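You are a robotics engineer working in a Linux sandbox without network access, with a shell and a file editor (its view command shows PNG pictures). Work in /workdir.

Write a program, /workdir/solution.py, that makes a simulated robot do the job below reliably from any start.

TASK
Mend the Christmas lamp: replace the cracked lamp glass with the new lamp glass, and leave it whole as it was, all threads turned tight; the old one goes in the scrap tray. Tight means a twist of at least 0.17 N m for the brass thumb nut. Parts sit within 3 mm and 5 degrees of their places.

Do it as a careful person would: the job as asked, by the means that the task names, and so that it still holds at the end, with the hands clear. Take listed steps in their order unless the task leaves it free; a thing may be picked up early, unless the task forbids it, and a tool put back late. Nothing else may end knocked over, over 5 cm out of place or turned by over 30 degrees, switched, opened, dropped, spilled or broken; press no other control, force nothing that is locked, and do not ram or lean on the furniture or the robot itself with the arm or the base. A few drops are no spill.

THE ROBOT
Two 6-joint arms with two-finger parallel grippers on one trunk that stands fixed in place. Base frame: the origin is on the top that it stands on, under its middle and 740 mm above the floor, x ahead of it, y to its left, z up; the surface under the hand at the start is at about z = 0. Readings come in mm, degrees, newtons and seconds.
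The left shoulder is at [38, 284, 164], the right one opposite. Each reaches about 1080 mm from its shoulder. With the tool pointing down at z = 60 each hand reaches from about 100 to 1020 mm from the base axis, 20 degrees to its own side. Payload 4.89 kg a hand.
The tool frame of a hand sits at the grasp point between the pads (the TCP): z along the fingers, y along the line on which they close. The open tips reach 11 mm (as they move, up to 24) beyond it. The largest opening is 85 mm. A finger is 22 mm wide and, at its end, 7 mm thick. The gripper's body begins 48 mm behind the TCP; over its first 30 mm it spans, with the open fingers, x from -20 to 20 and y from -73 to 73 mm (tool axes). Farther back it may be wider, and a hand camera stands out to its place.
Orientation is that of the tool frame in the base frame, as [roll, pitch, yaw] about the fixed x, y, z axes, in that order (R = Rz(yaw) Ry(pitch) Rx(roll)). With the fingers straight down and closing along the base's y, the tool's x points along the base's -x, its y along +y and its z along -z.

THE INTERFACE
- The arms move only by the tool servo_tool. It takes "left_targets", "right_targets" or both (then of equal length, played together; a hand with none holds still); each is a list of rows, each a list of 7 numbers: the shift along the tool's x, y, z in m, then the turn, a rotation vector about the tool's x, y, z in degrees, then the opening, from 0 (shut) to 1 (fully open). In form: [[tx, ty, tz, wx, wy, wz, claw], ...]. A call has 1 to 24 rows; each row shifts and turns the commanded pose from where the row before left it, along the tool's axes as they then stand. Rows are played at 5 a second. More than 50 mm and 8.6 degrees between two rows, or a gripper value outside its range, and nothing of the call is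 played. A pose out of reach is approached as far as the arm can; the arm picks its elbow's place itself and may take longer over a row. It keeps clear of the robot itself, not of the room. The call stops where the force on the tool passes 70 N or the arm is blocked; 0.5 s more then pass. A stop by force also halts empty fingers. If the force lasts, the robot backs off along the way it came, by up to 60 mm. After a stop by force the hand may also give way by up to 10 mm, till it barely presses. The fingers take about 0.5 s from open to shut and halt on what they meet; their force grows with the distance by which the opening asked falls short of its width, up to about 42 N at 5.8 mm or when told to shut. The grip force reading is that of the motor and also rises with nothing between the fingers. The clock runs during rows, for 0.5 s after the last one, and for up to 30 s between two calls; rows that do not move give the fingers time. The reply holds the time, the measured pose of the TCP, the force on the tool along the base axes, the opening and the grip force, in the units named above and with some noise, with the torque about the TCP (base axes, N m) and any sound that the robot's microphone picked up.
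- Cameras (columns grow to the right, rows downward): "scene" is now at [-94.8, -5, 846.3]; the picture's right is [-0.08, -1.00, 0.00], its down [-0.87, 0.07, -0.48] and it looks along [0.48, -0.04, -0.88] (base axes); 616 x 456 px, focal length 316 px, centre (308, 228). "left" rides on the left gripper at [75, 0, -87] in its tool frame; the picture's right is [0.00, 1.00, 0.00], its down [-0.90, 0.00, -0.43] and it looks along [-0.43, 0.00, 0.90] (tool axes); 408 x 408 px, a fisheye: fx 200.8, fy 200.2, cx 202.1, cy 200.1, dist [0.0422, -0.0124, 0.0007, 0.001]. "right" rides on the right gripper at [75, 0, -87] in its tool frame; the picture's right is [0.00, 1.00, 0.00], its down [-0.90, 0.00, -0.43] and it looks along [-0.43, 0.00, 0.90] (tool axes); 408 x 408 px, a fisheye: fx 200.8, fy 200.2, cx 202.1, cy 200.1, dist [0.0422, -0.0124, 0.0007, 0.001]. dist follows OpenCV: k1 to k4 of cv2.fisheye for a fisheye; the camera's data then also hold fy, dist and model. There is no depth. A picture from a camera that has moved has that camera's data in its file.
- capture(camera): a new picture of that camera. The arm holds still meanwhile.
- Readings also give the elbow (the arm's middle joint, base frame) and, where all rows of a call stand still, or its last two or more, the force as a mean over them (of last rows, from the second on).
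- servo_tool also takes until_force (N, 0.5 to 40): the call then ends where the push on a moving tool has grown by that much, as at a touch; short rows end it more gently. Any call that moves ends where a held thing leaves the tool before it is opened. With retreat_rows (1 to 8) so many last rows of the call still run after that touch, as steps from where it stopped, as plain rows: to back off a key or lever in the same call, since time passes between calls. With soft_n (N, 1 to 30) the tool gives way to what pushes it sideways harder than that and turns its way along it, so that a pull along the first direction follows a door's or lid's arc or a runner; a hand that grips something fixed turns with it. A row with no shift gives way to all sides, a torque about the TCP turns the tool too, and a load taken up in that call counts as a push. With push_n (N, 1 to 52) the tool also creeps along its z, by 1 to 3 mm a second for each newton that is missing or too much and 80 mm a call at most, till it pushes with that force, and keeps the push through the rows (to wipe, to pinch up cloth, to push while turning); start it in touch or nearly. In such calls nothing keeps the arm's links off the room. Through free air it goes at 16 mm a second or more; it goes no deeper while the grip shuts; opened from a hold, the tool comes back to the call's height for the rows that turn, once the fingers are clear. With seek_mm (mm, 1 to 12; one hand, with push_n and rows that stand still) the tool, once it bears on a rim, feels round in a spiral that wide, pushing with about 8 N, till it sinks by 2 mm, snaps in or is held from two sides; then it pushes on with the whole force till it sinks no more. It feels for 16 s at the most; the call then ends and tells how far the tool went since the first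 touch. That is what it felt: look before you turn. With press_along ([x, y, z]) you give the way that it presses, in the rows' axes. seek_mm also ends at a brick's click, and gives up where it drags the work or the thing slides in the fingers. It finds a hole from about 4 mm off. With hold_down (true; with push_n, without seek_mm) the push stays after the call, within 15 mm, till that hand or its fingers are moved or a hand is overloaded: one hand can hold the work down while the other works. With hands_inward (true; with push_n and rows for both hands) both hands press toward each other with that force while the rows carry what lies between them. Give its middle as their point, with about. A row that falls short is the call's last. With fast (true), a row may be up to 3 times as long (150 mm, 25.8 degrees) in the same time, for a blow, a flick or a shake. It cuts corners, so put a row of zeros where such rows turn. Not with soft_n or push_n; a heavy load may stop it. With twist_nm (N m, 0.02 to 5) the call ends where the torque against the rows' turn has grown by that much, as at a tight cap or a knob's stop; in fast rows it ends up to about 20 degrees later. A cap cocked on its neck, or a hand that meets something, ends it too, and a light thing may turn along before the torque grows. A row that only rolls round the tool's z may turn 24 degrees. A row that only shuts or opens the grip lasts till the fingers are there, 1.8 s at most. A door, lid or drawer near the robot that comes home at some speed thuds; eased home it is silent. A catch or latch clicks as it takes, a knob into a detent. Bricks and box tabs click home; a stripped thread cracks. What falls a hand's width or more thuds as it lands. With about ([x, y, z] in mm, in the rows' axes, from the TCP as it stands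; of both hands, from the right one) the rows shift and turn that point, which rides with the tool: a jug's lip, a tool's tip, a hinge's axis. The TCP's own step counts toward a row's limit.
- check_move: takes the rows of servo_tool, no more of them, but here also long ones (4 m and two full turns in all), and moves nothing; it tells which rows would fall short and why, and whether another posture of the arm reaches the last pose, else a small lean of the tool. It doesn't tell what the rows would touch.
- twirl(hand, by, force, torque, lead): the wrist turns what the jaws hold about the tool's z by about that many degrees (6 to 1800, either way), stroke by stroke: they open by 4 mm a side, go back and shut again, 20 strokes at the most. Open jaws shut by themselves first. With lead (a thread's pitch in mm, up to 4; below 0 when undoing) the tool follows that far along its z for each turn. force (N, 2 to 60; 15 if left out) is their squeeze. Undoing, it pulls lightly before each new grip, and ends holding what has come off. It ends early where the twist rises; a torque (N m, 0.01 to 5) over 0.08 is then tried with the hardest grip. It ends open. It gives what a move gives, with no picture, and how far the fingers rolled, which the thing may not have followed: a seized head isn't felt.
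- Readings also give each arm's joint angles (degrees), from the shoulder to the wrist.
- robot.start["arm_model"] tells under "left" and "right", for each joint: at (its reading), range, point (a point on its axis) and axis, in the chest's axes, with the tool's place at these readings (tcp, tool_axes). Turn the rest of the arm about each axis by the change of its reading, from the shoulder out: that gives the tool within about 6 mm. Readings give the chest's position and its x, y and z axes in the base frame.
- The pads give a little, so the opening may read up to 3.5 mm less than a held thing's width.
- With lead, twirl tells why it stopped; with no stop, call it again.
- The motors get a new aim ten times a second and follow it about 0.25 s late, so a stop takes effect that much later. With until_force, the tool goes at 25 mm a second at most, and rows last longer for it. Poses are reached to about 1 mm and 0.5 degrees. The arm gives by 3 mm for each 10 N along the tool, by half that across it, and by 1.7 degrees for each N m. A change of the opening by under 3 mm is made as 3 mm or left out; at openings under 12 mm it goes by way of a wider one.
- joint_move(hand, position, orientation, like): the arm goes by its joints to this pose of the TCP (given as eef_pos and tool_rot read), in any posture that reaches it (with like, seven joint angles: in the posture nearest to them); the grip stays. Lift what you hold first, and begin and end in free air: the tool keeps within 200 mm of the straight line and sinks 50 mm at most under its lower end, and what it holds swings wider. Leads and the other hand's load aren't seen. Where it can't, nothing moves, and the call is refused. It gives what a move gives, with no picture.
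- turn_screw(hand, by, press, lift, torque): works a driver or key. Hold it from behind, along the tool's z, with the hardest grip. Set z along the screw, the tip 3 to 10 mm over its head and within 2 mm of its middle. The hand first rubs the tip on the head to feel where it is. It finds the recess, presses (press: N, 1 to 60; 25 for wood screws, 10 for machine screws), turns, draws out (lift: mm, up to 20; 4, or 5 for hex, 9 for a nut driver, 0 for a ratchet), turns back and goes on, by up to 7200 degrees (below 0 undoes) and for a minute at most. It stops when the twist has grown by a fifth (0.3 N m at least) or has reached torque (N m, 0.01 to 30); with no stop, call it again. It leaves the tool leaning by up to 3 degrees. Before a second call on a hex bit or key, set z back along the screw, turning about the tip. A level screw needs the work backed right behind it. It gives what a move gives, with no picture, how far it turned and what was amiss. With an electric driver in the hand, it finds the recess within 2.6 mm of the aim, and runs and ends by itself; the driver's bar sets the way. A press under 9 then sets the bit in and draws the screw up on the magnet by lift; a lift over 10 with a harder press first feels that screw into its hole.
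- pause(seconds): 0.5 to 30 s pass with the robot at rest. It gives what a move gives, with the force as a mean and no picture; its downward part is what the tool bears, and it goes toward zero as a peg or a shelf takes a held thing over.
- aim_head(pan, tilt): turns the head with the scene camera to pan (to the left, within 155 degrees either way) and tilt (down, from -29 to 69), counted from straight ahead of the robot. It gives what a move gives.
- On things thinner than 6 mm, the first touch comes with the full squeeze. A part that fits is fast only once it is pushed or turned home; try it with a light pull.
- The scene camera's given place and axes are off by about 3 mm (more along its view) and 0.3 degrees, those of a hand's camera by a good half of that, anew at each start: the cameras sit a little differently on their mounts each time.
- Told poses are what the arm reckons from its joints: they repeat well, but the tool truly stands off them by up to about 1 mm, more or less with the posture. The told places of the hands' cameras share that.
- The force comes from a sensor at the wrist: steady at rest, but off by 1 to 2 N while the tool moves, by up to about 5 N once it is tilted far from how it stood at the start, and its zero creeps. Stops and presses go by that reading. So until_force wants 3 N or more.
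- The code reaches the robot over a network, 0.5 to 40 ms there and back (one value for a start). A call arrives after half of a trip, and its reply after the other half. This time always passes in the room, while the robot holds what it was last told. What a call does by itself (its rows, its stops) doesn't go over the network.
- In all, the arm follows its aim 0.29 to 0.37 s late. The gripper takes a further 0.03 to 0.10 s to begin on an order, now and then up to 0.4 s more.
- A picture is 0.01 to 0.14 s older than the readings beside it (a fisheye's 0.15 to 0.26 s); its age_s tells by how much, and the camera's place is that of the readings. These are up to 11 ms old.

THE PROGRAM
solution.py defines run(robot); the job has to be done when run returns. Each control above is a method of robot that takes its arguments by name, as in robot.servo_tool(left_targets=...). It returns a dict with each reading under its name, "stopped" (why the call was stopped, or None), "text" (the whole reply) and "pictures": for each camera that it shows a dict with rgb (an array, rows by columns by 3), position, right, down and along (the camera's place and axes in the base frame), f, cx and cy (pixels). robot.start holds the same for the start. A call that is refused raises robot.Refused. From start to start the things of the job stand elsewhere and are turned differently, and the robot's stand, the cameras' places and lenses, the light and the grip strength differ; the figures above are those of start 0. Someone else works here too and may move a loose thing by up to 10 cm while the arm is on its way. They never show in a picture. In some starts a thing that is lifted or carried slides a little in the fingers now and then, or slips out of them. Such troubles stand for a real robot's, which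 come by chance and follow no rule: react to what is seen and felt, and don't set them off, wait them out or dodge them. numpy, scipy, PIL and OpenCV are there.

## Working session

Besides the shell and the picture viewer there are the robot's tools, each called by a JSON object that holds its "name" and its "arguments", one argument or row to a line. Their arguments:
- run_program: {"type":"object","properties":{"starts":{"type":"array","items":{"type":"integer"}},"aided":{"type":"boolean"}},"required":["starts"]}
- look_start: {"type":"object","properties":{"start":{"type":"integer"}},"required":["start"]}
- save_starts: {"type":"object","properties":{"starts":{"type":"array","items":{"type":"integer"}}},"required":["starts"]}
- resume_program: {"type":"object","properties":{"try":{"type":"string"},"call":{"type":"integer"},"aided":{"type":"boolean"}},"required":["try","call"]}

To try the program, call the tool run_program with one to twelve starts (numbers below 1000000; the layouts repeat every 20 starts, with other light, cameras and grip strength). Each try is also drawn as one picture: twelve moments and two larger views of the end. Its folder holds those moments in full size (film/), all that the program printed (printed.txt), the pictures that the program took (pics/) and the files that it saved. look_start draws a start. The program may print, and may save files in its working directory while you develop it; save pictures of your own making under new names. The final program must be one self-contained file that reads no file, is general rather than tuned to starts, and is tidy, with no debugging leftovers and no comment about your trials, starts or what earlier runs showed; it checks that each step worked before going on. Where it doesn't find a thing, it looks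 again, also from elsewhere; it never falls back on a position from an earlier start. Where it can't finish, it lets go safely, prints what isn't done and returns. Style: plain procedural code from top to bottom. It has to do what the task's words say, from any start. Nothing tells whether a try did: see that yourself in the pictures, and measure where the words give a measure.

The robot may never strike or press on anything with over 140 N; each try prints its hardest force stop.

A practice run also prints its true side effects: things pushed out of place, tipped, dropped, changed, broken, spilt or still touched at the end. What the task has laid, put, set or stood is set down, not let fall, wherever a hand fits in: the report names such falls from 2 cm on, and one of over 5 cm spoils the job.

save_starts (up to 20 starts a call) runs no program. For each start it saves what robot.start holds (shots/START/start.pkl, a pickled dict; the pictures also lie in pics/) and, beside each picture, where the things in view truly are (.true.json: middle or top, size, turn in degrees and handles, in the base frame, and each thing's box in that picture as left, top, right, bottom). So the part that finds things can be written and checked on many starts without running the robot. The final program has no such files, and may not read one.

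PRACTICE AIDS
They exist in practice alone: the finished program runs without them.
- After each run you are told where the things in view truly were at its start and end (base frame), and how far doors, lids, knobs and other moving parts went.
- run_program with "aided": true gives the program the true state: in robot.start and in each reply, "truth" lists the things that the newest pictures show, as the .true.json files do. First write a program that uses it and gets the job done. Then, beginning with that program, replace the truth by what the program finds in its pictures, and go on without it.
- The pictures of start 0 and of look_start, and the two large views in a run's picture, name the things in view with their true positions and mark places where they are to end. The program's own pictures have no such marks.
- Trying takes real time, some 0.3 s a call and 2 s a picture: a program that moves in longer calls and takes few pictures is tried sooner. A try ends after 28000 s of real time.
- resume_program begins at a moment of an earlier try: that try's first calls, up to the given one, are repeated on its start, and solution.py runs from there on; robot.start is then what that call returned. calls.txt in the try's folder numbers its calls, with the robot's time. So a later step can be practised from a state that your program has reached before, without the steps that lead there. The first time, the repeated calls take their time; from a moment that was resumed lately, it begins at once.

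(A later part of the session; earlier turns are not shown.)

```bash
cd /workdir && sed -n 400,780p dev/core.py
```

```text
    spread says how far it may well shift and turn along the base's axes and, after these six, the camera along its own.
    Returns the frame, the share of its edges found in the poorest view, and the camera's shift."""
    spread = np.r_[spread, np.zeros(12 - len(spread))]
    free, change = np.nonzero(spread)[0], np.zeros(12)
    for span in spans:
        found = [find_edges(view, shape, moved(frame, change), change[6:], span) for view in views]
        weights = np.concatenate([f[3] for f in found])
        if min(len(f[3]) for f in found) < 12:
            return frame, 0.0, change[6:]
        miss = edge_misses(views, found, frame, change)
        slopes = np.array([edge_misses(views, found, frame, change + 0.01 * np.eye(12)[k]) - miss for k in free]).T / 0.01
        step = np.zeros(len(free))
        for _ in range(6):
            trust = weights / (1 + ((miss + slopes @ step) / (0.25 * span)) ** 2)
            step = -np.linalg.solve(slopes.T @ (slopes * trust[:, None]) + np.diag(spread[free] ** -2.0),
                                    slopes.T @ (trust * miss) + change[free] / spread[free] ** 2)
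        change[free] += step
    met = np.split((abs(miss + slopes @ step) < 1) & (weights > 0.2), np.cumsum([len(f[3]) for f in found])[:-1])
    return moved(frame, change), min(part.mean() for part in met), change[6:]


def locate(views, name, frame, rough=False):
    """Fits a thing at the height and lean that it had, unless another clearly fits better; returns frame and quality."""
    shape, level = shape_of(name), [5, 5, 0, 0, 0, 5]
    found, quality, _ = fit(views, shape, frame, level)
    if name in SEATS and quality < 0.9:
        if rough:
            outlines = [dict(view, layers=[cv2.morphologyEx(view[kind_of(name)['tint']], cv2.MORPH_CLOSE, np.ones((5, 5)))]) for view in views]
            frame = fit(outlines, shape, frame, [8, 8, 8, 10, 10, 15], (14, 10, 7, 5, 4))[0]
        frame = fit(views, shape, frame, [5, 5, 3, 3, 3, 5])[0]
        loose, better, _ = fit(views, shape, above_ground(name, frame), level, (3, 2, 2))
        if better > quality + 0.1:
            return loose, better
    return found, quality


def identify(views, name, frame):
    """Locates a loose part; unless it fits well, tries the other ways in which it could lie there."""
    kind, ground = kind_of(name), foot_of(body_of(name, frame))
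    fits = [locate(views, name, frame)]
    if fits[0][1] < 0.85:
        yaw = np.degrees(np.arctan2(frame[1][1, 0], frame[1][0, 0]))
        guesses = [raised(frame, height) for height in (0, 10, 20, -10, -20)]
        guesses += [joined((ground, rotation(z=yaw + turn)), lying(kind['shape'], tip))
                    for tip in kind['tips'] for turn in range(0, 180 if tip % 180 else 1, 30)]
        fits += [locate(views, name, above_ground(name, guess), rough=True) for guess in guesses]
    leaning = [min(abs(tilt_of(found[1]) - abs(tip)) for tip in kind['tips']) > 2.5 for found, _ in fits]
    return fits[int(np.argmax([quality - 0.1 * leaning[k] - 0.04 * (k > 0) for k, (_, quality) in enumerate(fits)]))]


# ---------------------------------------------------------------- the arms

def tool_of(hand):
    return np.array(now[hand + '_eef_pos'], float), Rotation.from_euler('xyz', now[hand + '_tool_rot'], degrees=True).as_matrix()


def pointing_down(point, yaw):
    return np.array(point, float), rotation(z=yaw) @ FINGERS_DOWN


def wrist_of(hand):
    """The wrist's angle, clockwise from above."""
    return SIDE[hand] * now[hand + '_joint angles'][6]


def from_base(hand, point):
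    return point[:2] - robot.start['arm_model'][hand]['point'][0][:2]


def middle_yaw(hand, point):
    """The tool's yaw at a point with the wrist in the middle of its range."""
    x, y = from_base(hand, point)
    return np.degrees(np.arctan2(y, x) - SIDE[hand] * np.arcsin(min(133 / np.hypot(x, y), 1)))


def wrist_at(hand, tool):
    return wrapped(middle_yaw(hand, tool[0]) - yaw_of(tool[1]))


def holds(hand, name):
    return abs(now[hand + '_opening'] - kind_of(name)['width']) < 2.5


def forget_hold(hand, height):
    """Notes that the part in the hand now stands under it, at a height; returns its name."""
    name, hold = held.pop(hand)
    frame = joined(tool_of(hand), hold)
    where[name] = np.array([*foot_of(body_of(name, frame))[:2], height]), rotation(z=yaw_of(frame[1]))
    return name


def servo(hand, rows, **options):
    """Plays rows of shifts and turns; returns why they were stopped, if they were."""
    rows = [[*(float(v) / 1000 for v in row[:3]), *map(float, row[3:]), claw[hand] / 85] for row in rows]
    for first in range(0, len(rows), 24):
        now.update(robot.servo_tool(**{hand + '_targets': rows[first:first + 24]}, **options))
        if hand in held and not holds(hand, held[hand][0]):
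            name = forget_hold(hand, BOARD_TOP)
            now.update(robot.pause(seconds=2))
            raise Dropped(name)
        if now['stopped']:
            break
    return now['stopped']


def grip(hand, opening):
    claw[hand] = opening
    servo(hand, np.zeros((2, 6)))


def move(hand, goal, step=40.0, **options):
    """Goes straight to a pose, turning the way that the wrist's range allows."""
    point, axes = tool_of(hand)
    yaws = [middle_yaw(hand, tool[0]) - wrist_at(hand, tool) for tool in ((point, axes), goal)]
    leans = [Rotation.from_matrix(FINGERS_DOWN @ rotation(z=-yaw) @ a).as_rotvec(degrees=True)
             for yaw, a in zip(yaws, (axes, goal[1]))]
    turn = abs(yaws[1] - yaws[0]) + np.linalg.norm(leans[1] - leans[0])
    count = int(max(np.linalg.norm(goal[0] - point) / step, turn / 8.2)) + 1
    rows = []
    for yaw, lean in zip(np.linspace(*yaws, count + 1)[1:], np.linspace(*leans, count + 1)[1:]):
        after = rotation(z=yaw) @ FINGERS_DOWN @ rotation(*lean)
        rows.append([*((goal[0] - point) @ axes / count), *Rotation.from_matrix(axes.T @ after).as_rotvec(degrees=True)])
        axes = after
    return servo(hand, rows, **options)


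def roll(hand, angle, sink=0.0, step=24.0, **options):
    """Turns the tool about its own axis, clockwise from above, after a row that gives the fingers time."""
    count = int(abs(angle) / step) + 1
    return servo(hand, [np.zeros(6)] + [[0, 0, sink / count, 0, 0, angle / count]] * count, **options)


def safe_height(hand):
    """The TCP's height from which the fingers, and what they hold, pass over everything."""
    tops = [body_of(name, where[name])[:, 2].max() for name in standing()]
    return max(tops, default=250) + 20 + (body_of(*held[hand])[:, 2].max() if hand in held else 25)


def travel(hand, goal):
    """Goes through free air to a pose, or over it if it lies low, and leans only over the two ends."""
    height, ends = safe_height(hand), []
    for point, axes in (tool_of(hand), goal):
        over = np.array([*point[:2], max(point[2], height)])
        ends.append([(over, axes)] + [pointing_down(over, yaw_of(axes))] * int(tilt_of(axes) < 165))
    for way in ends[0] + ends[1][::-1]:
        point, axes = tool_of(hand)
        if (np.linalg.norm(way[0] - point) > 3 or angle_between(way[1], axes) > 2) and move(hand, way):
            raise Unfinished('the %s arm was stopped on its way: %s' % (hand, now['stopped']))


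def feel_to(hand, goal):
    """Goes slowly to a pose; returns whether it got there without touching anything."""
    return not move(hand, goal, 20, until_force=8) and np.linalg.norm(tool_of(hand)[0] - goal[0]) < 5


def approach(hand, goal):
    travel(hand, goal)
    return feel_to(hand, goal)


def beside(hand, goal, up):
    """How far the TCP is from the line that leads down to a pose."""
    return np.linalg.norm(np.cross(tool_of(hand)[0] - goal[0], up))


def come_over(hand, goal, gap, up=UP):
    """Closes in exactly over a pose, if nothing is in the way; small corrections take only along with a longer step."""
    for height in (10, 5, 0, 4, 0, 4, 0):
        if not feel_to(hand, raised(goal, gap + height, up)):
            return False
        if height == 0 and beside(hand, goal, up) < 0.4:
            break
    return True


def lower(hand, goal, beyond, step, force=4, up=UP):
    """Goes down by feel to the height of a pose, or so far beyond it; returns how far over the pose it ended."""
    point, axes = tool_of(hand)
    depth = (point - goal[0]) @ up + beyond
    count = int(depth / step) + 1
    servo(hand, [[*(-depth * up @ axes / count), 0, 0, 0]] * count, until_force=force)
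    return (tool_of(hand)[0] - goal[0]) @ up


def rise(hand, height, step=40.0, **options):
    return move(hand, raised(tool_of(hand), height), step, **options)


def park(hand):
    travel(hand, pointing_down([360, -460 * SIDE[hand], 350], 0))


def distance_to(name, points):
    local = placed(inverse(where[name]), points)
    return min(np.max([outside(s, local), local[:, 2] - s['high'], s['low'] - local[:, 2]], axis=0).min()
               for s in shape_of(name))


def clearance(points, but=()):
    """How near some points come to the leaflet and to the things that stand about."""
    leaflet = 0.9 * (8 + 0.5 * points[:, 2] - behind(points)).min()
    return min([leaflet] + [distance_to(name, points) for name in standing(but)])


def hand_points(opening):
    """Points on the fingers, the wrist and the camera, in the tool's frame."""
    wrist = [np.c_[42 * RAYS[::4], np.full(12, z)] for z in (-78, -130, -180)]
    camera = [(x, y, -68) for x in (50, 75, 98) for y in (-22, 0, 22)]
    return np.vstack([gripper_boxes(opening).reshape(-1, 3), *wrist, camera])


def arm_clearance(hand, tool):
    """How near the last three joints come to the things, the board, the trunk, the other arm and the end of reach."""
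    wrist = placed(tool, [0, 0, -242])
    across = rotation(z=middle_yaw(hand, wrist))[:, 1]
    link = np.cross(across, tool[1][:, 2])
    corner = wrist + 100 * link / np.linalg.norm(link)
    joints = np.array([wrist, corner, corner - SIDE[hand] * 127 * across])
    room = min(clearance(joints), joints[:, 2].min() - BOARD_TOP, wrist[0] - 100, 300 + (SIDE[hand] * -joints[:, 1]).min())
    return min(room - 58, 770 - np.linalg.norm(from_base(hand, joints[2])))


def best_pose(hand, choices, points, but=(), enough=14):
    """Of some poses of the tool, each with a cost, the one that best leaves room round some points and needs little turning."""
    choices = [(tool, cost + 0.01 * abs(wrist_at(hand, tool) - wrist_of(hand))
                + 99 * (abs(wrist_at(hand, tool)) > np.interp(tilt_of(tool[1]), [120, 175], [100, 162]))) for tool, cost in choices]
    best, choice = -np.inf, None
    for tool, cost in sorted(choices, key=lambda c: c[1]):
        if enough - cost < best:
            break
        room = min(clearance(placed(tool, points), but), arm_clearance(hand, tool), enough)
        merit = room + 6 * min(room - 3, 0) - cost
        if merit > best:
            best, choice = merit, tool
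    return choice


def grasp_pose(hand, name, failed=()):
    """A part is taken along its axis, or aslant where it has tipped or something is in the way.

    The roof is taken along its length, so that the camera sees both its ends; round parts any way round."""
    kind, frame = kind_of(name), where[name]
    fingers = gripper_boxes(kind['width'])[:2].reshape(-1, 3)
    floor, choices = foot_of(body_of(name, frame))[2], []
    for spin in range(90, 450, kind['period'] or 15):
        for slant in [0] if on_seat(name) else range(-180, 180, 5):
            axes = frame[1] @ rotation(z=spin) @ FINGERS_DOWN @ rotation(y=slant)
            if axes[2, 2] < -0.8 and axes[2, 0] > -0.35 and abs(axes[2, 1]) < 0.4:
                depth = tip_length(kind['width']) - 7 if slant else kind['grasp'] - kind['core']
                tool = placed(frame, [0, 0, kind['core']]) - depth * axes[:, 2], axes
                tool = raised(tool, max(floor + 1.5 - placed(tool, fingers)[:, 2].min(), 0), -axes[:, 2])
                cost = 14 * bool(slant) + 0.4 * abs(slant - np.clip(slant, *LEANS)) + 10 * (1 + axes[2, 2]) + 40 * abs(axes[2, 1])
                choices.append((tool, cost + 6 * sum(angle_between(axes, other) < 20 for other in failed)))
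    if not choices:
        raise Unfinished('the %s lies so that it cannot be gripped' % name)
    return best_pose(hand, choices, hand_points(kind['wide']), [name])


def release_pose(hand, place, but=()):
    """The pose of the tool that brings the part in the hand to a place; the roof the way round that it was, if it can."""
    name, hold = held[hand]
    period = kind_of(name)['period']
    choices = [(joined(nudged(place, [0, 0, 0, 0, 0, yaw]), inverse(hold)), 50 * bool(period and yaw))
               for yaw in range(0, 360, period or 15)]
    return best_pose(hand, choices, hand_points(kind_of(name)['wide']), but)


def aside_pose(hand, failed):
    """A pose that sets the part on a free place of the board, as nearly upright as the hand can lean."""
    name, hold = held[hand]
    kind, body, choices = kind_of(name), body_of(name, hold), []
    lean = np.clip(np.degrees(np.arctan2(hold[1][0, 2], -hold[1][2, 2])), *LEANS)
    places = placed(where['board'], square(290, 20))
    for yaw in yaw_of(where['lamp'][1]) + np.arange(0, 360, 30):
        axes = rotation(z=yaw) @ FINGERS_DOWN @ rotation(y=lean)
        foot = foot_of(body @ axes.T)
        margins = -off_board(places[:, None] + body[::2] @ axes.T - foot).max(1)
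        costs = 0.1 * np.linalg.norm((places - where['lamp'][0])[:, :2] - kind['aside'], axis=1) + np.maximum(25 - margins, 0)
        costs += sum(30 * (np.linalg.norm(places - foot - point, axis=1) < 90) for point in failed)
        choices += [((place - foot, axes), cost) for place, cost in zip(places[margins > 5], costs[margins > 5])]
    return best_pose(hand, choices, np.vstack([body, hand_points(kind['wide'])]), enough=35)


# ---------------------------------------------------------------- finding things

def look(hand):
    """A view from a hand that has come to rest; pictures are a little older than the readings."""
    servo(hand, np.zeros((1, 6)))
    return prepare(robot.capture(camera=hand)['pictures'][hand], hand)


def look_down_on(hand, point, yaw, extra=0):
    """A view from straight above a point, without what the hand holds."""
    tool = pointing_down([*point[:2], safe_height(hand) + extra], yaw)
    tool = placed(tool, [-75, 0, 0]), tool[1]
    travel(hand, raised(tool, max(2 * behind(tool[0]) + 90 - tool[0][2], 0)))
    view = look(hand)
    if hand in held:
        name, hold = held[hand]
        view = masked(view, bodies_of(shape_of(name), joined(tool_of(hand), hold)))
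    return view


def ground_near(point, reach, step):
    """Places near a point, on the board or the table, but not behind the board: the leaflet shows pictures of the parts."""
    points = np.array([*point[:2], 0]) + square(reach, step)
    off = off_board(points)
    return (points + np.outer(off < 0, BOARD_TOP * UP))[(behind(points) < 0) & (off < 200)]


def on_seat(name):
    return name in SEATS and np.linalg.norm((where[name][0] - seat_of(name)[0]) * [1, 1, 0.2]) < 4 and tilt_of(where[name][1]) < 10


def without_doubles(view, name):
    """The view without what could be taken for a part: the other one of its kind and, for a nut, the roof's knob."""
    doubles = {other: kind_of(other)['shape'] for other in SEATS if other != name and kind_of(other) is kind_of(name)}
    doubles.update({'roof': ROOF[2:]} if kind_of(name) is KINDS['nut'] else {})
    return masked(view, [body for other, shape in doubles.items()
                         for body in bodies_of(shape, seat_of(other) if other in fitted else where[other])])


def rating(view, name, frame, quality):
    """How sure it is that a view shows a thing at a frame; above zero will do. No part can lie within another thing."""
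    colour = share(view, kind_of(name)['tint'], placed(frame, kind_of(name)['on']))
    if name in SEATS and apart(frame, seat_of(name)) > 4:
        body, others = body_of(name, frame), [name, 'tray']
        if clearance(body.mean(0, keepdims=True), others) < 0 or clearance(body, others) < -7:
            return -1
    return min(quality - (0.65 if tilt_of(frame[1]) > 30 else 0.55), quality + colour - 1.1, 4 * (colour - 0.25))


def guesses_for(view, name, reach, tips):
    """Where the colours suggest a thing: within reach of its last place, between the other things, or on the lamp."""
    kind = kind_of(name)
    others = [body for other in standing([name, 'tray']) for body in bodies_of(shape_of(other), where[other])]
    between, ground = masked(view, others) if name in SEATS else view, ground_near(where[name][0], reach, kind['step'])
    frames = [frame for tip in tips for frame in scan(between, kind, ground, tip)]
    for height in (22, 112) if name in SEATS and apart(where[name], where['lamp']) < 110 else ():
        frames += scan(view, kind, placed(where['lamp'], square(70, kind['step']) + height * UP))
    return [frame for k, frame in enumerate(frames) if all(np.linalg.norm(frame[0] - f[0]) > 20 for f in frames[:k])]


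def spot(view, name, reach, tipped=True):
    """Looks for a thing at its last place, or else about it, and notes where it is; returns whether it was found."""
    view, last = without_doubles(view, name), where[name]
    guesses = [last] + [raised(seat_of(name), lift) for lift in (0, 6, 14) if name in SEATS and apart(last, seat_of(name)) < 60]
    for rough in (False, True):
        guesses = guesses_for(view, name, reach, kind_of(name)['tips'] if tipped else [0]) if rough else guesses
        fits = [(identify if rough and tipped and name in SEATS else locate)([view], name, guess) for guess in guesses]
        ratings = [rating(view, name, *found) - 0.0002 * apart(found[0], last) for found in fits]
        if max(ratings, default=-1) > 0:
            frame = fits[int(np.argmax(ratings))][0]
            turned_round = kind_of(name)['period'] == 180 and frame[1][:, 0] @ last[1][:, 0] < 0
            where[name] = nudged(frame, [0, 0, 0, 0, 0, 180 * turned_round])
            return True
    return False


def spot_others(view, name):
    """Keeps track of the loose things round a part, for they may have been moved."""
    for other in standing([name, 'lamp']):
        spot(view, other, 110, tipped=False)


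def find(hand, name, yaw):
    """Finds a thing from above, or else from higher up, other sides and other places; returns the view that shows it."""
    place = where[name][0]
    outlooks = [(place, 0, 0, 130), (place, 90, 0, 130)]
    outlooks += [(place + rotation(z=turn) @ [-80, 0, 0], turn - yaw, 30, 200) for turn in (0, 90, -90, 180)]
    outlooks += [(placed(where['board'], [x, 0, 0]), turn - yaw, 100, 700) for x in (0, -250, 250) for turn in (0, 120, -120)]
    for point, turn, extra, reach in outlooks:
        last, middle = where[name], middle_yaw(hand, point)
        view = look_down_on(hand, point, middle + np.clip(wrapped(yaw + turn - middle), -150, 150), extra)
        if spot(view, name, reach):
            if apart(where[name], last) > 25 or extra:
                view = look_down_on(hand, foot_of(body_of(name, where[name])), yaw)
                if not spot(view, name, 40):
                    where[name] = last
                    continue
```

```bash
cd /workdir && sed -n 780,1147p dev/core.py
```

```text
                    continue
            return view
    raise Unfinished('the %s cannot be found' % name)


def survey():
    """Finds the board and what stands on it, roughly, with the head's camera."""
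    picture = robot.start['pictures']['scene']
    for tilt in (60, 68, 50, None):
        for name in ('board', 'lamp', 'tray', 'new glass'):
            if name not in where and (name == 'board' or 'board' in where):
                step = kind_of(name)['step']
                points = (np.array([350, 0, BOARD_TOP]) + square(220, step) if name == 'board'
                          else ground_near(where['board'][0], 360, step))
                frames = scan(prepare(picture), kind_of(name), points)
                where.update({name: frames[0]} if frames else {})
        if len(where) == 4:
            break
        if tilt is None:
            raise Unfinished('the lamp, the tray and the new glass cannot all be found')
        park('right')
        park('left')
        now.update(robot.aim_head(pan=0, tilt=tilt))
        now.update(robot.pause(seconds=0.5))
        picture = robot.capture(camera='scene')['pictures']['scene']
    fitted.update(('first nut', 'second nut', 'roof', 'cracked glass'))


def calibrate(hand):
    """Learns how a hand's camera sits from views of the whole lamp from four sides."""
    for _ in range(3):
        first = -90 * SIDE[hand] + wrapped(yaw_of(where['lamp'][1]), 90)
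        views = [find(hand, 'lamp', first)]
        for turn, extra in ((90, 0), (180, 40), (270, 0)):
            point, yaw = where['lamp'][0], first + turn * SIDE[hand]
            if extra:
                views.append(look_down_on(hand, point, yaw, extra))
            else:
                travel(hand, pointing_down([*point[:2], safe_height(hand)], yaw))
                views.append(look(hand))
        shape = shape_of('lamp', edged=('first nut', 'second nut', 'roof'))
        frame, quality, shift = fit(views, shape, where['lamp'], [5, 5, 0, 0, 0, 3, 2, 2, 2, 0.25, 0.25, 0.25])
        if quality > 0.6:
            where['lamp'], mount[hand] = frame, nudged(mount[hand], shift)
            where['board'] = locate(views, 'board', where['board'])[0]
            return
    raise Unfinished('the lamp does not look as it should')


def see_hold(hand):
    """Measures how the part sits in the fingers; returns how far it has slid, or infinity if it cannot be made out."""
    name, hold = held[hand]
    view, tool = look(hand), tool_of(hand)
    frame, quality = locate([view], name, joined(tool, hold))
    if quality < 0.55:
        return np.inf
    held[hand] = name, joined(inverse(tool), frame)
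    return np.linalg.norm(held[hand][1][0] - hold[0])


# ---------------------------------------------------------------- taking and setting down

def aslant(hand):
    return tilt_of(held[hand][1][1]) < 173


def hand_for(name, hand):
    """The same hand, unless a part lies well over on the other one's side."""
    far = name not in fitted and SIDE[hand] * (where[name][0] - where['lamp'][0])[1] > 120
    return OTHER[hand] if far else hand


def grip_part(hand, name, tool, above):
    """Closes in on a part, looks at it once more and grips it; returns whether it is seen or felt between the fingers."""
    kind, expected, up = kind_of(name), where[name], -tool[1][:, 2]
    if not (approach(hand, raised(tool, 75, up)) and feel_to(hand, raised(tool, 35, up))):
        return False
    views = [without_doubles(view, name) for view in (above, look(hand))]
    frame, quality = (locate if name in fitted else identify)(views, name, expected)
    if quality < 0.55:
        return False
    where[name] = frame
    if angle_between(frame[1], expected[1]) > 8 or np.linalg.norm(frame[0] - expected[0]) > 10:
        return False
    tool = joined(frame, joined(inverse(expected), tool))
    if not come_over(hand, tool, 15, up) or lower(hand, tool, 0, 4, 6, up) > 2:
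        return False
    grip(hand, kind['tight'])
    if holds(hand, name):
        held[hand] = name, joined(inverse(tool_of(hand)), frame)
        if aslant(hand) or see_hold(hand) < 3:
            fitted.discard(name)
            return True
        del held[hand]
    grip(hand, kind['wide'])
    return False


def take(name, waiting):
    """Finds a part and takes it up; returns the hand that has it.

    A loose part that leaves the hand no room is laid aside first, unless it is itself waiting for room."""
    kind, hand, tried = kind_of(name), 'right', []
    for _ in range(8):
        hand = hand_for(name, hand)
        park(OTHER[hand])
        claw[hand] = kind['wide']
        if name in fitted:
            above = find(hand, 'lamp', yaw_of(where['lamp'][1]) - 90)
            where[name] = seat_of(name)
        else:
            above = find(hand, name, yaw_of(grasp_pose(hand, name)[1]))
        if hand != hand_for(name, hand):
            continue
        spot_others(above, name)
        tool = grasp_pose(hand, name, tried)
        crowding = [other for other in standing([name, 'lamp', 'tray', *waiting])
                    if distance_to(other, placed(tool, hand_points(kind['wide']))) < 0]
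        if crowding:
            transfer(crowding[0], put_aside, [name, *waiting])
            continue
        tried.append(tool[1])
        gripped = grip_part(hand, name, tool, above)
        if gripped and kind['thread'] and on_seat(name):
            unscrew(hand)
        move(hand, raised(tool_of(hand), 40, -tool[1][:, 2]), 10)
        if gripped:
            return hand
    raise Unfinished('the %s cannot be gripped' % name)


def let_go(hand, name):
    grip(hand, kind_of(name)['wide'])
    rise(hand, 35)


def set_down(hand, tool, height):
    """Sets the part down at a pose of the tool, unless it meets something too early; returns whether it did."""
    if not approach(hand, raised(tool, 22)):
        return False
    unsure = aslant(hand) or see_hold(hand) > 1
    if lower(hand, tool, 10, 2) > (14 if unsure else 5):
        return False
    let_go(hand, forget_hold(hand, height))
    return True


def put_aside(hand):
    """Sets the part down on a free place of the board; returns whether it stands there upright."""
    name, upright, failed = held[hand][0], not aslant(hand), []
    for _ in range(5):
        tool = aside_pose(hand, failed)
        spot_others(look_down_on(hand, tool[0], yaw_of(tool[1])), name)
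        tool = aside_pose(hand, failed)
        if set_down(hand, tool, BOARD_TOP):
            return upright
        failed.append(tool[0])
    raise Unfinished('the %s cannot be set down' % name)


def in_tray(name):
    body = placed(inverse(where['tray']), body_of(name, where[name]))
    return outside(TRAY[0], body).max() < 0 and body[:, 2].min() < 10


def put_in_tray(hand):
    name = held[hand][0]
    find(hand, 'tray', yaw_of(tool_of(hand)[1]))
    floor = raised(where['tray'], 4)
    if not set_down(hand, release_pose(hand, floor, ['tray']), floor[0][2]):
        return False
    find(hand, name, yaw_of(tool_of(hand)[1]))
    return in_tray(name)


def seating_pose(hand, place, yaw):
    """The upright pose of the tool, or the leaning one for a part held aslant, that brings the part to a place."""
    name, hold = held[hand]
    if kind_of(name)['period']:
        yaw += wrapped(yaw_of(joined(place, inverse(hold))[1]) - yaw, kind_of(name)['period'])
    axes = pointing_down(place[0], yaw)[1]
    if tilt_of(hold[1]) < 178:
        axes = Rotation.align_vectors([UP], [axes @ hold[1][:, 2]])[0].as_matrix() @ axes
    return place[0] - axes @ hold[0], axes


def sits(view, name):
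    """Whether a view shows a part on its seat."""
    seat = seat_of(name)
    frame, quality = locate([view], name, seat)
    return quality > 0.55 and np.linalg.norm(frame[0] - seat[0]) < 3 and tilt_of(frame[1]) < 4


def put_on_lamp(hand):
    """Brings the part onto its seat, trying round about where it does not go down at once; returns whether it sits."""
    name = held[hand][0]
    kind = kind_of(name)
    yaw = yaw_of(release_pose(hand, seat_of(name))[1])
    find(hand, 'lamp', yaw)
    place = raised(seat_of(name), kind['thread'])
    arrived = approach(hand, raised(seating_pose(hand, place, yaw), kind['gap'] + 10))
    for dx, dy, turn in TRIES if arrived else ():
        if see_hold(hand) > kind['slide']:
            put_aside(hand)
            return False
        tool = seating_pose(hand, nudged(place, [dx, dy, 0, 0, 0, turn]), yaw)
        if come_over(hand, tool, kind['gap']) and lower(hand, tool, 3, 1.2) < 2:
            break
        rise(hand, kind['gap'])
    else:
        put_aside(hand)
        return False
    forget_hold(hand, place[0][2])
    fast = not kind['thread'] or screw_tight(hand, name)
    let_go(hand, name)
    if fast and sits(look(hand), name):
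        fitted.add(name)
    return name in fitted


def transfer(name, put, waiting=()):
    """Takes a part and puts it somewhere; takes it anew whenever it slips out or did not get there."""
    for _ in range(12):
        try:
            if not held:
                hand = take(name, waiting)
            if aslant(hand):
                put_aside(hand)
            elif put(hand):
                return
        except Dropped:
            print('The %s slipped out of the fingers; taking it again.' % name)
    raise Unfinished('the %s cannot be put in its place' % name)


# ---------------------------------------------------------------- the nuts

WRIST_END = 165
NUT_FREE, NUT_LIGHT = 33, 21    # openings: just clear of a nut, and holding it lightly


def twist_of(hand):
    return now[hand + '_wrist_torque'][2]


def wind_back(hand, wrist, height):
    """Turns the open fingers round the nut to a wrist angle, and brings them to a height."""
    claw[hand] = NUT_FREE
    roll(hand, wrist - wrist_of(hand), np.clip(tool_of(hand)[0][2] - height, -1.5, 1.5))


def unscrew(hand):
    """Turns the nut in the fingers off its post, and lifts it clear."""
    name, _ = held.pop(hand)
    nut = kind_of(name)
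    home = seat_of(name)[0][2] + nut['grasp']
    turned = 360 * (where[name][0][2] - seat_of(name)[0][2])
    for stroke in range(12):
        wind_back(hand, WRIST_END, home + min(turned / 360, nut['thread']))
        start = wrist_of(hand)
        if stroke == 0:
            grip(hand, 0)
            roll(hand, -30, step=5)
        claw[hand] = NUT_LIGHT
        angle = wrist_of(hand) + WRIST_END
        roll(hand, -angle, -angle / 360)
        if not holds(hand, name):
            raise Dropped(name)
        turned += start - wrist_of(hand)
        if turned > 360 * nut['thread'] + 90:
            where[name] = raised(seat_of(name), nut['thread'])
            grip(hand, nut['tight'])
            held[hand] = name, ((tool_of(hand)[0][2] - where[name][0][2]) * UP, FINGERS_DOWN)
            if not rise(hand, 7, 1, until_force=6):
                return
            del held[hand]
    raise Unfinished('the %s does not come off' % name)


def screw_tight(hand, name):
    """Runs a nut down from the start of its thread, and tightens it by the wrist's torque; returns whether it is tight."""
    home = seat_of(name)[0][2] + KINDS['nut']['grasp']
    turned = 0.0
    for _ in range(11):
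        claw[hand] = NUT_LIGHT
        start = wrist_of(hand)
        quick = np.clip(360 * KINDS['nut']['thread'] - 80 - turned, 0, WRIST_END - start)
        snug = quick > 5 and roll(hand, quick, quick / 360, twist_nm=0.12)
        rest = WRIST_END - wrist_of(hand)
        if not snug and rest > 20:
            snug = roll(hand, rest, rest / 360, step=6, twist_nm=0.1)
        if not holds(hand, name):
            break
        turned += wrist_of(hand) - start
        height = home + max(KINDS['nut']['thread'] - turned / 360, 0)
        if snug:
            wind_back(hand, min(wrist_of(hand), 90) - 10, height)
            slack = twist_of(hand)
            grip(hand, 0)
            twists = []
            while len(twists) < 16 and not (len(twists) > 1 and min(twists[-2:]) > TIGHT - 0.03 and twists[-1] > TIGHT):
                servo(hand, [[0, 0, 0, 0, 0, 2.5]])
                twists.append(twist_of(hand) - slack)
            if twists[-1] > TIGHT:
                return True
        wind_back(hand, -WRIST_END, height)
    return False


# ---------------------------------------------------------------- the job

STEPS = [('first nut', put_aside, 'unscrew the first nut'),
         ('second nut', put_aside, 'unscrew the second nut'),
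         ('roof', put_aside, 'lift the roof off'),
         ('cracked glass', put_in_tray, 'put the cracked glass in the tray'),
         ('new glass', put_on_lamp, 'put the new glass in'),
         ('roof', put_on_lamp, 'put the roof back'),
         ('first nut', put_on_lamp, 'screw the first nut tight'),
         ('second nut', put_on_lamp, 'screw the second nut tight')]


def inspect(hand):
    """Looks the finished work over."""
    park(OTHER[hand])
    view = find(hand, 'lamp', 0)
    for name in ('roof', 'first nut', 'second nut'):
        if not sits(view, name):
            raise Unfinished('the %s is not seen on its seat' % name)
    for name in ('tray', 'cracked glass'):
        find(hand, name, 0)
    if not in_tray('cracked glass'):
        transfer('cracked glass', put_in_tray)


def stand_back(hand):
    """Sets down what a hand may still hold, and takes the hand out of the way."""
    try:
        if hand in held:
            put_aside(hand)
        grip(hand, min(now[hand + '_opening'] + 14, 85))
        park(hand)
    except (Unfinished, Dropped, robot.Refused) as trouble:
        print('The %s hand stays where it is: %s.' % (hand, trouble))


def run(the_robot):
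    global robot
    robot, to_do = the_robot, list(STEPS)
    now.update(robot.start)
    for hand in SIDE:
        claw[hand] = 85
        mount[hand] = joined(inverse(tool_of(hand)), camera_of(robot.start['pictures'][hand]))
    try:
        survey()
        for hand in ('left', 'right'):
            park(OTHER[hand])
            calibrate(hand)
        while to_do:
            transfer(*to_do[0][:2])
            to_do.pop(0)
        inspect('right')
        print('The lamp is mended.')
    except (Unfinished, robot.Refused) as trouble:
        print('Stopped: %s.' % trouble)
        for *_, step in to_do:
            print('Not done: %s.' % step)
    for hand in SIDE:
        stand_back(hand)
```

```bash
cd /workdir && cat dev/shim.py; cat dev/x_slip.py; cat dev/build.sh dev/res.sh; diff <(head -1147 solution.py) dev/core.py | head -20; sed -n 1148,1228p solution.py | tail -40
```

```text
# ================= development logging =================
import pickle as _pk, sys as _sys, time as _time
_log = open('log.txt', 'w'); _n = [0]; _depth = [0]; _truth = [[]]
np.set_printoptions(precision=1, suppress=True, linewidth=200)
def _say(*a): print('%5.0f' % now.get('clock', 0), '  ' * _depth[0], *a, file=_log, flush=True)
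_NAMES = {'new glass': 'new lamp glass', 'cracked glass': 'cracked lamp glass', 'roof': 'lamp roof', 'lamp': 'lamp foot', 'tray': 'scrap tray', 'first nut': 'brass thumb nut', 'second nut': 'brass thumb nut'}
def _err(name, frame):
    ts = [t for t in _truth[0] if t['name'] == _NAMES.get(name) and 'centre' in t]
    if not ts: return ''
    t = min(ts, key=lambda t: np.linalg.norm(np.array(t['centre'][:2]) - frame[0][:2]))
    h = t['size'][2] / 2; c = frame[0] + h * frame[1][:, 2]
    return 'err %s yaw %.1f ttilt %s' % (c - t['centre'], wrapped(yaw_of(frame[1]) - t['yaw'], kind_of(name)['period']) if kind_of(name)['period'] else 0, t['tilt'])
class _Spy:
    def __init__(s, r): s.r = r; s.start = r.start; s.Refused = r.Refused
    def __getattr__(s, k):
        f = getattr(s.r, k)
        def g(**kw):
            r = f(**kw)
            if k == 'capture':
                h = kw['camera']; _truth[0] = r.get('truth') or []
                fr = _sys._getframe(1); st = []
                while fr and len(st) < 12:
                    if fr.f_code.co_name not in ('g', 'w', 'look', 'look_down_on'): st.append(fr.f_code.co_name)
                    fr = fr.f_back
                _pk.dump({'pic': dict(r['pictures'][h]), 'truth': _truth[0], 'hand': h, 'r': {a: b for a, b in now.items() if a not in ('pictures', 'truth', 'arm_model')},
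                          'state': dict(mount=mount, where=where, fitted=fitted, held=held, claw=claw)}, open('%03d_%s_%s.pkl' % (_n[0], st[1], st[0]), 'wb'))
                _say('pic %03d' % _n[0], h); _n[0] += 1
            else:
                x = [l for l in r['text'].split('\n') if l and not l.startswith(('left_', 'right_', 'chest', 'head', 'clock', 'truth')) and 'as much as was asked' not in l and 'torque grew' not in l and 'joints allow' not in l and 'stops so far' not in l]
                if x: _say('TEXT', x, r['left_eef_pos'], r['right_eef_pos'])
            return r
        return g
def _wrap(fn, show=None, enter=False):
    f = globals()[fn]
    def w(*a, **k):
        if enter: _say('>', fn, *[x for x in a if isinstance(x, str)]); _depth[0] += 1
        try: r = f(*a, **k)
        except Exception as e:
            if enter: _say('!', fn, repr(e))
            raise
        finally:
            if enter: _depth[0] -= 1
        if show:
            s = show(r, *a, **k)
            if s: _say(fn, s)
        return r
    globals()[fn] = w
_q = []
_wrap('fit', lambda r, *a, **k: _q.append(round(float(r[1]), 2)))
def _qs():
    s = list(_q); _q.clear(); return s if len(s) < 9 or _sys._getframe(1).f_code.co_names.count('len') else '(%d)' % len(s)
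_wrap('spot', lambda r, view, name, *a, **k: '%s %s %s yaw %.1f tilt %.1f q%s %s' % (name, r, where[name][0], yaw_of(where[name][1]), tilt_of(where[name][1]), _qs(), _err(name, where[name])))
_wrap('identify', lambda r, views, name, frame: '%s %s moved %s tilt %.1f q %.2f n%d %s' % (name, r[0][0], r[0][0] - frame[0], tilt_of(r[0][1]), r[1], len(_qs()), _err(name, r[0])))
_wrap('sits', lambda r, view, name: '%s %s' % (name, r))
_wrap('grasp_pose', lambda r, hand, name, *a: '%s yaw %.0f lean %.0f %s room %.0f' % (r[0], yaw_of(r[1]), 180 - tilt_of(r[1]), r[1][2], clearance(placed(r, hand_points(kind_of(name)['wide'])), [name])) if a else None)
_wrap('aside_pose', lambda r, hand, f: '%s yaw %.0f lean %.0f arm %.0f hand %.0f' % (r[0], yaw_of(r[1]), 180 - tilt_of(r[1]), arm_clearance(hand, r), clearance(placed(r, hand_points(40)))))
_wrap('locate', lambda r, views, name, frame, *a, **k: '%s %s moved %s yaw %.1f tilt %.1f q%s %s' % (name, r[0][0], r[0][0] - frame[0], wrapped(yaw_of(r[0][1]) - yaw_of(frame[1])), tilt_of(r[0][1]), _qs(), _err(name, r[0])) if _sys._getframe(2).f_code.co_name not in ('spot', 'see_hold', 'identify', '<listcomp>') else None)
_wrap('see_hold', lambda r, hand: '%.2f hold %s tilt %.1f q%s %s' % (r, held[hand][1][0], tilt_of(held[hand][1][1]), _qs(), _err(held[hand][0], joined(tool_of(hand), held[hand][1]))))
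_wrap('lower', lambda r, hand, goal, *a, **k: 'over %.1f off %s at %s F %s T %s' % (r, (tool_of(hand)[0] - goal[0])[:2], tool_of(hand)[0], now[hand + '_force'], now[hand + '_wrist_torque']))
_wrap('calibrate', lambda r, hand: 'mount %s lamp %s q%s %s' % (mount[hand][0], where['lamp'][0], _qs(), _err('lamp', where['lamp'])), True)
_wrap('twist_of', lambda r, hand: '%.2f' % r)
_wrap('wind_back', lambda r, hand, *a: '%s F %s' % (tool_of(hand)[0], now[hand + '_force']))
for _f in ('take', 'put_aside', 'put_in_tray', 'put_on_lamp', 'unscrew', 'screw_tight', 'transfer', 'survey'): _wrap(_f, None, True)
_run = run
def run(r):
    _run(_Spy(r)); _say('END cpu %.0f' % _time.process_time())
_wrap('feel_to', lambda r, hand, goal: None if r else 'STOP %s left %s at %s F %s T %s' % ((now['stopped'] or 'short')[:28], goal[0] - tool_of(hand)[0], tool_of(hand)[0], now[hand + '_force'], now[hand + '_wrist_torque']))
def _restore(r, f):
    global robot
    d = _pk.load(open(f, 'rb'))
    robot = _Spy(r); robot.start = dict(r.start, arm_model={'left': {'point': [[60, 420, 0]]}, 'right': {'point': [[60, -420, 0]]}})
    now.update(d['r'])
    for k, v in d['state'].items(): globals()[k].update(v)

import random as _rnd
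_servo = servo; _left = [3]; _plan = {}
def servo(hand, rows, **options):
    if hand in held and _left[0] > 0 and not options and len(rows) > 1 and not aslant(hand) and _sys._getframe(2).f_code.co_name == 'travel':
        name = held[hand][0]; key = (name, _sys._getframe(3).f_code.co_name, 'cracked glass' in fitted, 'new glass' in fitted)
        p, A = tool_of(hand); ks = []
        for k, r in enumerate(rows):
            p = p + A @ np.array(r[:3]); A = A @ rotation(*r[3:])
            if 15 < np.linalg.norm((p - where['lamp'][0])[:2]) < 85 and np.linalg.norm(r[:2]) > 5: ks.append(k)
        step = (name, 'new glass' in fitted)
        if step not in _plan: _plan[step] = _rnd.random() < 0.42
        if ks and _plan[step]:
            _plan[step] = False; _left[0] -= 1; k = _rnd.choice(ks)
            if k: _servo(hand, rows[:k])
            _say('INJECT', name, tool_of(hand)[0] - where['lamp'][0])
            keep = claw[hand]; claw[hand] = kind_of(name)['wide']
            try: return _servo(hand, rows[k:k + 2])
            finally: claw[hand] = keep
    return _servo(hand, rows, **options)
if _rnd.random() < 0.4:
    KINDS['nut']['aside'] = (130, 170); KINDS['roof']['aside'] = (-60, 190); print('LEFT')
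cd /workdir; cat dev/core.py dev/shim.py $1 > solution.py; python3 -c "import runpy; runpy.run_path('solution.py')"; rm -f log.txt
#!/bin/sh
# res.sh run pic body.py : builds a solution that restores the state at that picture; prints the call to resume from
f=$(ls /workdir/runs/$1/$2_*.pkl)
{ echo; echo "def run(r):"; echo "    _restore(r, '$f')"; sed 's/^/    /' $3; } > dev/x_res.py
sh dev/build.sh dev/x_res.py
grep capture runs/$1/calls.txt | sed -n "$(expr $2 + 1)p"
            raise
        finally:
            if enter: _depth[0] -= 1
        if show:
            s = show(r, *a, **k)
            if s: _say(fn, s)
        return r
    globals()[fn] = w
_q = []
_wrap('fit', lambda r, *a, **k: _q.append(round(float(r[1]), 2)))
def _qs():
    s = list(_q); _q.clear(); return s if len(s) < 9 or _sys._getframe(1).f_code.co_names.count('len') else '(%d)' % len(s)
_wrap('spot', lambda r, view, name, *a, **k: '%s %s %s yaw %.1f tilt %.1f q%s %s' % (name, r, where[name][0], yaw_of(where[name][1]), tilt_of(where[name][1]), _qs(), _err(name, where[name])))
_wrap('identify', lambda r, views, name, frame: '%s %s moved %s tilt %.1f q %.2f n%d %s' % (name, r[0][0], r[0][0] - frame[0], tilt_of(r[0][1]), r[1], len(_qs()), _err(name, r[0])))
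_wrap('sits', lambda r, view, name: '%s %s' % (name, r))
_wrap('grasp_pose', lambda r, hand, name, *a: '%s yaw %.0f lean %.0f %s room %.0f' % (r[0], yaw_of(r[1]), 180 - tilt_of(r[1]), r[1][2], clearance(placed(r, hand_points(kind_of(name)['wide'])), [name])) if a else None)
_wrap('aside_pose', lambda r, hand, f: '%s yaw %.0f lean %.0f arm %.0f hand %.0f' % (r[0], yaw_of(r[1]), 180 - tilt_of(r[1]), arm_clearance(hand, r), clearance(placed(r, hand_points(40)))))
_wrap('locate', lambda r, views, name, frame, *a, **k: '%s %s moved %s yaw %.1f tilt %.1f q%s %s' % (name, r[0][0], r[0][0] - frame[0], wrapped(yaw_of(r[0][1]) - yaw_of(frame[1])), tilt_of(r[0][1]), _qs(), _err(name, r[0])) if _sys._getframe(2).f_code.co_name not in ('spot', 'see_hold', 'identify', '<listcomp>') else None)
_wrap('see_hold', lambda r, hand: '%.2f hold %s tilt %.1f q%s %s' % (r, held[hand][1][0], tilt_of(held[hand][1][1]), _qs(), _err(held[hand][0], joined(tool_of(hand), held[hand][1]))))
_wrap('lower', lambda r, hand, goal, *a, **k: 'over %.1f off %s at %s F %s T %s' % (r, (tool_of(hand)[0] - goal[0])[:2], tool_of(hand)[0], now[hand + '_force'], now[hand + '_wrist_torque']))
_wrap('calibrate', lambda r, hand: 'mount %s lamp %s q%s %s' % (mount[hand][0], where['lamp'][0], _qs(), _err('lamp', where['lamp'])), True)
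_wrap('twist_of', lambda r, hand: '%.2f' % r)
_wrap('wind_back', lambda r, hand, *a: '%s F %s' % (tool_of(hand)[0], now[hand + '_force']))
for _f in ('take', 'put_aside', 'put_in_tray', 'put_on_lamp', 'unscrew', 'screw_tight', 'transfer', 'survey'): _wrap(_f, None, True)
_run = run
def run(r):
    _run(_Spy(r)); _say('END cpu %.0f' % _time.process_time())
_wrap('feel_to', lambda r, hand, goal: None if r else 'STOP %s left %s at %s F %s T %s' % ((now['stopped'] or 'short')[:28], goal[0] - tool_of(hand)[0], tool_of(hand)[0], now[hand + '_force'], now[hand + '_wrist_torque']))
def _restore(r, f):
    global robot
    d = _pk.load(open(f, 'rb'))
    robot = _Spy(r); robot.start = dict(r.start, arm_model={'left': {'point': [[60, 420, 0]]}, 'right': {'point': [[60, -420, 0]]}})
    now.update(d['r'])
    for k, v in d['state'].items(): globals()[k].update(v)

def run(r):
    _restore(r, '/workdir/runs/021_start28/047_take_find.pkl')
    try:
        transfer('roof', put_on_lamp)
    except Unfinished as e: print(e)
```

{"name": "resume_program", "arguments": {
  "try": "021_start28",
  "call": 306,
  "aided": true
}}

```text
start 28: the program ran to its end; ended at 610 s after 82 calls; force stops 0; side effects: none; picture: runs/024_start28/film.png
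truly, at the start (base frame, mm): new lamp glass middle [335.0, 146.0, 52.0], turned -125.0 degrees; lamp roof middle [315.0, -70.0, 135.0], turned -90.0 degrees; brass thumb nut middle [315.0, -20.0, 128.0], turned -90.0 degrees; brass thumb nut middle [315.0, -120.0, 128.0], turned -90.0 degrees; cracked lamp glass middle [315.0, -70.0, 74.0], turned -90.0 degrees; scrap tray top [375.0, -290.0, 13.0], turned -90.0 degrees; lamp leaflet middle [610.0, -70.0, 133.0], turned -90.0 degrees; scrap tray middle [375.0, -290.0, 19.0], turned -90.0 degrees; lamp foot middle [315.0, -70.0, 70.0], turned -90.0 degrees; grey project board middle [345.0, -70.0, 5.0], turned -90.0 degrees
truly, at the end (base frame, mm): new lamp glass middle [316.0, -70.0, 74.0], turned -147.0 degrees; lamp roof middle [386.0, 54.0, 28.0], turned -43.0 degrees; brass thumb nut middle [453.0, 152.0, 17.0], turned 36.0 degrees; brass thumb nut middle [452.0, 92.0, 17.0], turned -15.0 degrees; cracked lamp glass middle [378.0, -290.0, 56.0], turned -91.0 degrees; scrap tray top [375.0, -290.0, 13.0], turned -90.0 degrees; lamp foot middle [316.0, -70.0, 70.0], turned -90.0 degrees; grey project board middle [345.0, -70.0, 5.0], turned -90.0 degrees; lamp leaflet middle [610.0, -70.0, 133.0], turned -90.0 degrees; scrap tray middle [375.0, -290.0, 19.0], turned -90.0 degrees
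the roof cannot be gripped
```

```bash
cd /workdir && cut -c1-230 runs/024_start28/log.txt | head -60; ls runs/024_start28 runs/024_start28/film | head -60
```

```text
  476  > transfer roof
  476    > take roof
  477      pic 000 left
  477      spot roof True [393.1  67.4  39.8] yaw -56.8 tilt 127.0 q[1.0] err [1.  0.1 0. ] yaw -15.8 ttilt 125
  477      spot tray False [ 370.3 -289.8    9. ] yaw 0.8 tilt 0.0 q[0.0] err [-4.7  0.2  0. ] yaw 0.8 ttilt 0
  477      spot first nut True [451.6  91.8   9. ] yaw -6.0 tilt 0.0 q[0.89, 0.91, 0.94] err [-0.4 -0.2 -0.5] yaw 0.0 ttilt 0
  477      spot second nut True [452.7 151.5   9. ] yaw -30.2 tilt 0.0 q[0.79, 0.77, 0.83] err [-0.3 -0.5 -0.5] yaw 0.0 ttilt 0
  477      spot cracked glass False [ 378.7 -289.5   13. ] yaw 90.1 tilt 0.0 q[0.0, 0.0, 0.0] err [ 0.7  0.5 -0.5] yaw 0.0 ttilt 0
  477      grasp_pose [376.6  48.1  38.8] yaw 49 lean 13 [-0.1 -0.2 -1. ] room 8
  484      feel_to STOP stopped in row 2 (left hand) left [ 0.8  0.1 -7.9] at [368.7  51.7  80.8] F [-0.6, 0.1, 2.9] T [-0.08, -0.18, 0.01]
  489      pic 001 left
  489      spot roof True [393.2  67.3  39.8] yaw -57.0 tilt 127.0 q[1.0] err [ 1.1 -0.   0. ] yaw -16.0 ttilt 125
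  489      spot tray False [ 370.3 -289.8    9. ] yaw 0.8 tilt 0.0 q[0.0] err [-4.7  0.2  0. ] yaw 0.8 ttilt 0
  489      spot first nut True [452.   91.6   9. ] yaw -6.0 tilt 0.0 q[0.96] err [-0.  -0.4 -0.5] yaw 0.0 ttilt 0
  489      spot second nut True [452.9 151.7   9. ] yaw -30.2 tilt 0.0 q[0.87, 0.85, 0.85] err [-0.1 -0.3 -0.5] yaw 0.0 ttilt 0
  489      spot cracked glass False [ 378.7 -289.5   13. ] yaw 90.1 tilt 0.0 q[0.0, 0.0, 0.0] err [ 0.7  0.5 -0.5] yaw 0.0 ttilt 0
  489      grasp_pose [381.   53.5  40.4] yaw 49 lean 21 [ 0.3 -0.2 -0.9] room 21
  497      feel_to STOP stopped in row 2 (left hand) left [-0.5 -1.8 -6.4] at [382.6  67.9  79.4] F [-0.6, 0.4, 3.3] T [-0.04, -0.07, 0.01]
  502      pic 002 left
  502      spot roof True [393.2  67.3  39.8] yaw -58.0 tilt 127.0 q[1.0] err [0.9 0.1 0. ] yaw -16.0 ttilt 125
  502      spot tray False [ 370.3 -289.8    9. ] yaw 0.8 tilt 0.0 q[0.0] err [-4.7  0.2  0. ] yaw 0.8 ttilt 0
  502      spot first nut True [451.9  91.8   9. ] yaw -6.0 tilt 0.0 q[0.98] err [-0.1 -0.2 -0.5] yaw 0.0 ttilt 0
  502      spot second nut True [452.6 152.    9. ] yaw -30.2 tilt 0.0 q[0.77, 0.81, 0.79] err [-0.4  0.  -0.5] yaw 0.0 ttilt 0
  502      spot cracked glass False [ 378.7 -289.5   13. ] yaw 90.1 tilt 0.0 q[0.0, 0.0, 0.0] err [ 0.7  0.5 -0.5] yaw 0.0 ttilt 0
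  502      grasp_pose [371.   43.1  40.5] yaw -132 lean 26 [ 0.4  0.2 -0.9] room 14
  516      pic 003 left
  516      identify roof [393.1  67.3  39.8] moved [-0.1 -0.   0. ] tilt 127.0 q 0.92 n1 err [0.8 0.1 0. ] yaw -15.7 ttilt 125
  518      feel_to STOP stopped in row 1 (left hand) left [ 0.1  0.8 -2.2] at [362.6  39.1  60.6] F [-0.9, -0.1, 0.2] T [0.01, -0.15, -0.01]
  528      pic 004 left
  528      spot roof True [393.3  67.2  39.8] yaw -57.8 tilt 127.0 q[1.0] err [1. 0. 0.] yaw -15.8 ttilt 125
  528      spot tray False [ 370.3 -289.8    9. ] yaw 0.8 tilt 0.0 q[0.0] err [-4.7  0.2  0. ] yaw 0.8 ttilt 0
  528      spot first nut True [451.6  91.8   9. ] yaw -6.0 tilt 0.0 q[0.89, 0.94, 0.98] err [-0.4 -0.2 -0.5] yaw 0.0 ttilt 0
  528      spot second nut True [452.7 152.    9. ] yaw -30.2 tilt 0.0 q[0.75, 0.77, 0.75] err [-0.3 -0.  -0.5] yaw 0.0 ttilt 0
  528      spot cracked glass False [ 378.7 -289.5   13. ] yaw 90.1 tilt 0.0 q[0.0, 0.0, 0.0] err [ 0.7  0.5 -0.5] yaw 0.0 ttilt 0
  528      grasp_pose [380.9  53.6  40.4] yaw 48 lean 21 [ 0.3 -0.2 -0.9] room 21
  536      feel_to STOP stopped in row 2 (left hand) left [-1.1 -1.8 -6.1] at [383.3  67.9  79.1] F [-0.3, 0.9, 3.7] T [-0.06, -0.15, 0.05]
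  541      pic 005 left
  541      spot roof True [393.3  66.8  39.8] yaw -58.5 tilt 127.0 q[1.0] err [0.8 0.7 0. ] yaw -15.5 ttilt 125
  541      spot tray False [ 370.3 -289.8    9. ] yaw 0.8 tilt 0.0 q[0.0] err [-4.7  0.2  0. ] yaw 0.8 ttilt 0
  541      spot first nut True [451.6  91.5   9. ] yaw -6.0 tilt 0.0 q[0.92] err [-0.4 -0.5 -0.5] yaw 0.0 ttilt 0
  541      spot second nut True [452.6 151.6   9. ] yaw -30.2 tilt 0.0 q[0.79, 0.79, 0.77] err [-0.4 -0.4 -0.5] yaw 0.0 ttilt 0
  541      spot cracked glass False [ 378.7 -289.5   13. ] yaw 90.1 tilt 0.0 q[0.0, 0.0, 0.0] err [ 0.7  0.5 -0.5] yaw 0.0 ttilt 0
  541      grasp_pose [375.   46.9  39.6] yaw 47 lean 15 [-0.1 -0.2 -1. ] room 4
  549      feel_to STOP stopped in row 3 (left hand) left [ 1.   0.1 -3.9] at [365.   48.4  77.3] F [-0.7, 0.0, 1.9] T [-0.08, -0.16, -0.02]
  555      pic 006 left
  555      spot roof True [393.7  66.9  39.8] yaw -58.4 tilt 127.0 q[1.0] err [ 1.3 -0.1  0. ] yaw -15.4 ttilt 125
  555      spot tray False [ 370.3 -289.8    9. ] yaw 0.8 tilt 0.0 q[0.0] err [-4.7  0.2  0. ] yaw 0.8 ttilt 0
  555      spot first nut True [451.9  91.5   9. ] yaw -6.0 tilt 0.0 q[0.92] err [-0.1 -0.5 -0.5] yaw 0.0 ttilt 0
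  555      spot second nut True [452.8 151.6   9. ] yaw -30.2 tilt 0.0 q[0.75, 0.77, 0.75] err [-0.2 -0.4 -0.5] yaw 0.0 ttilt 0
  555      spot cracked glass False [ 378.7 -289.5   13. ] yaw 90.1 tilt 0.0 q[0.0, 0.0, 0.0] err [ 0.7  0.5 -0.5] yaw 0.0 ttilt 0
  555      grasp_pose [371.4  42.9  40.5] yaw -133 lean 26 [ 0.4  0.2 -0.9] room 14
  568      pic 007 left
  568      identify roof [393.6  67.   39.8] moved [-0.1  0.1  0. ] tilt 127.0 q 0.92 n1 err [ 1.2 -0.1  0. ] yaw -15.2 ttilt 125
  571      feel_to STOP stopped in row 1 (left hand) left [ 1.8  0.7 -3.8] at [363.3  39.9  57.7] F [-1.0, 0.2, 0.1] T [-0.01, -0.18, -0.04]
  580      pic 008 left
  580      spot roof True [393.5  67.   39.8] yaw -58.4 tilt 127.0 q[1.0] err [ 1.  -0.1  0. ] yaw -15.4 ttilt 125
  580      spot tray False [ 370.3 -289.8    9. ] yaw 0.8 tilt 0.0 q[0.0] err [-4.7  0.2  0. ] yaw 0.8 ttilt 0
  580      spot first nut True [451.6  91.6   9. ] yaw -6.0 tilt 0.0 q[0.91] err [-0.4 -0.4 -0.5] yaw 0.0 ttilt 0
  580      spot second nut True [452.7 151.5   9. ] yaw -30.2 tilt 0.0 q[0.77, 0.77, 0.77] err [-0.3 -0.5 -0.5] yaw 0.0 ttilt 0
  580      spot cracked glass False [ 378.7 -289.5   13. ] yaw 90.1 tilt 0.0 q[0.0, 0.0, 0.0] err [ 0.7  0.5 -0.5] yaw 0.0 ttilt 0
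runs/024_start28:
000_take_find.pkl
001_take_find.pkl
002_take_find.pkl
003_take_grip_part.pkl
004_take_find.pkl
005_take_find.pkl
006_take_find.pkl
007_take_grip_part.pkl
008_take_find.pkl
009_take_find.pkl
calls.txt
film
film.png
log.txt
pics
printed.txt
solution.py

runs/024_start28/film:
00_0s.png
01_30s.png
02_55s.png
03_83s.png
04_116s.png
05_147s.png
06_202s.png
07_254s.png
08_324s.png
09_405s.png
10_502s.png
11_610s.png
```

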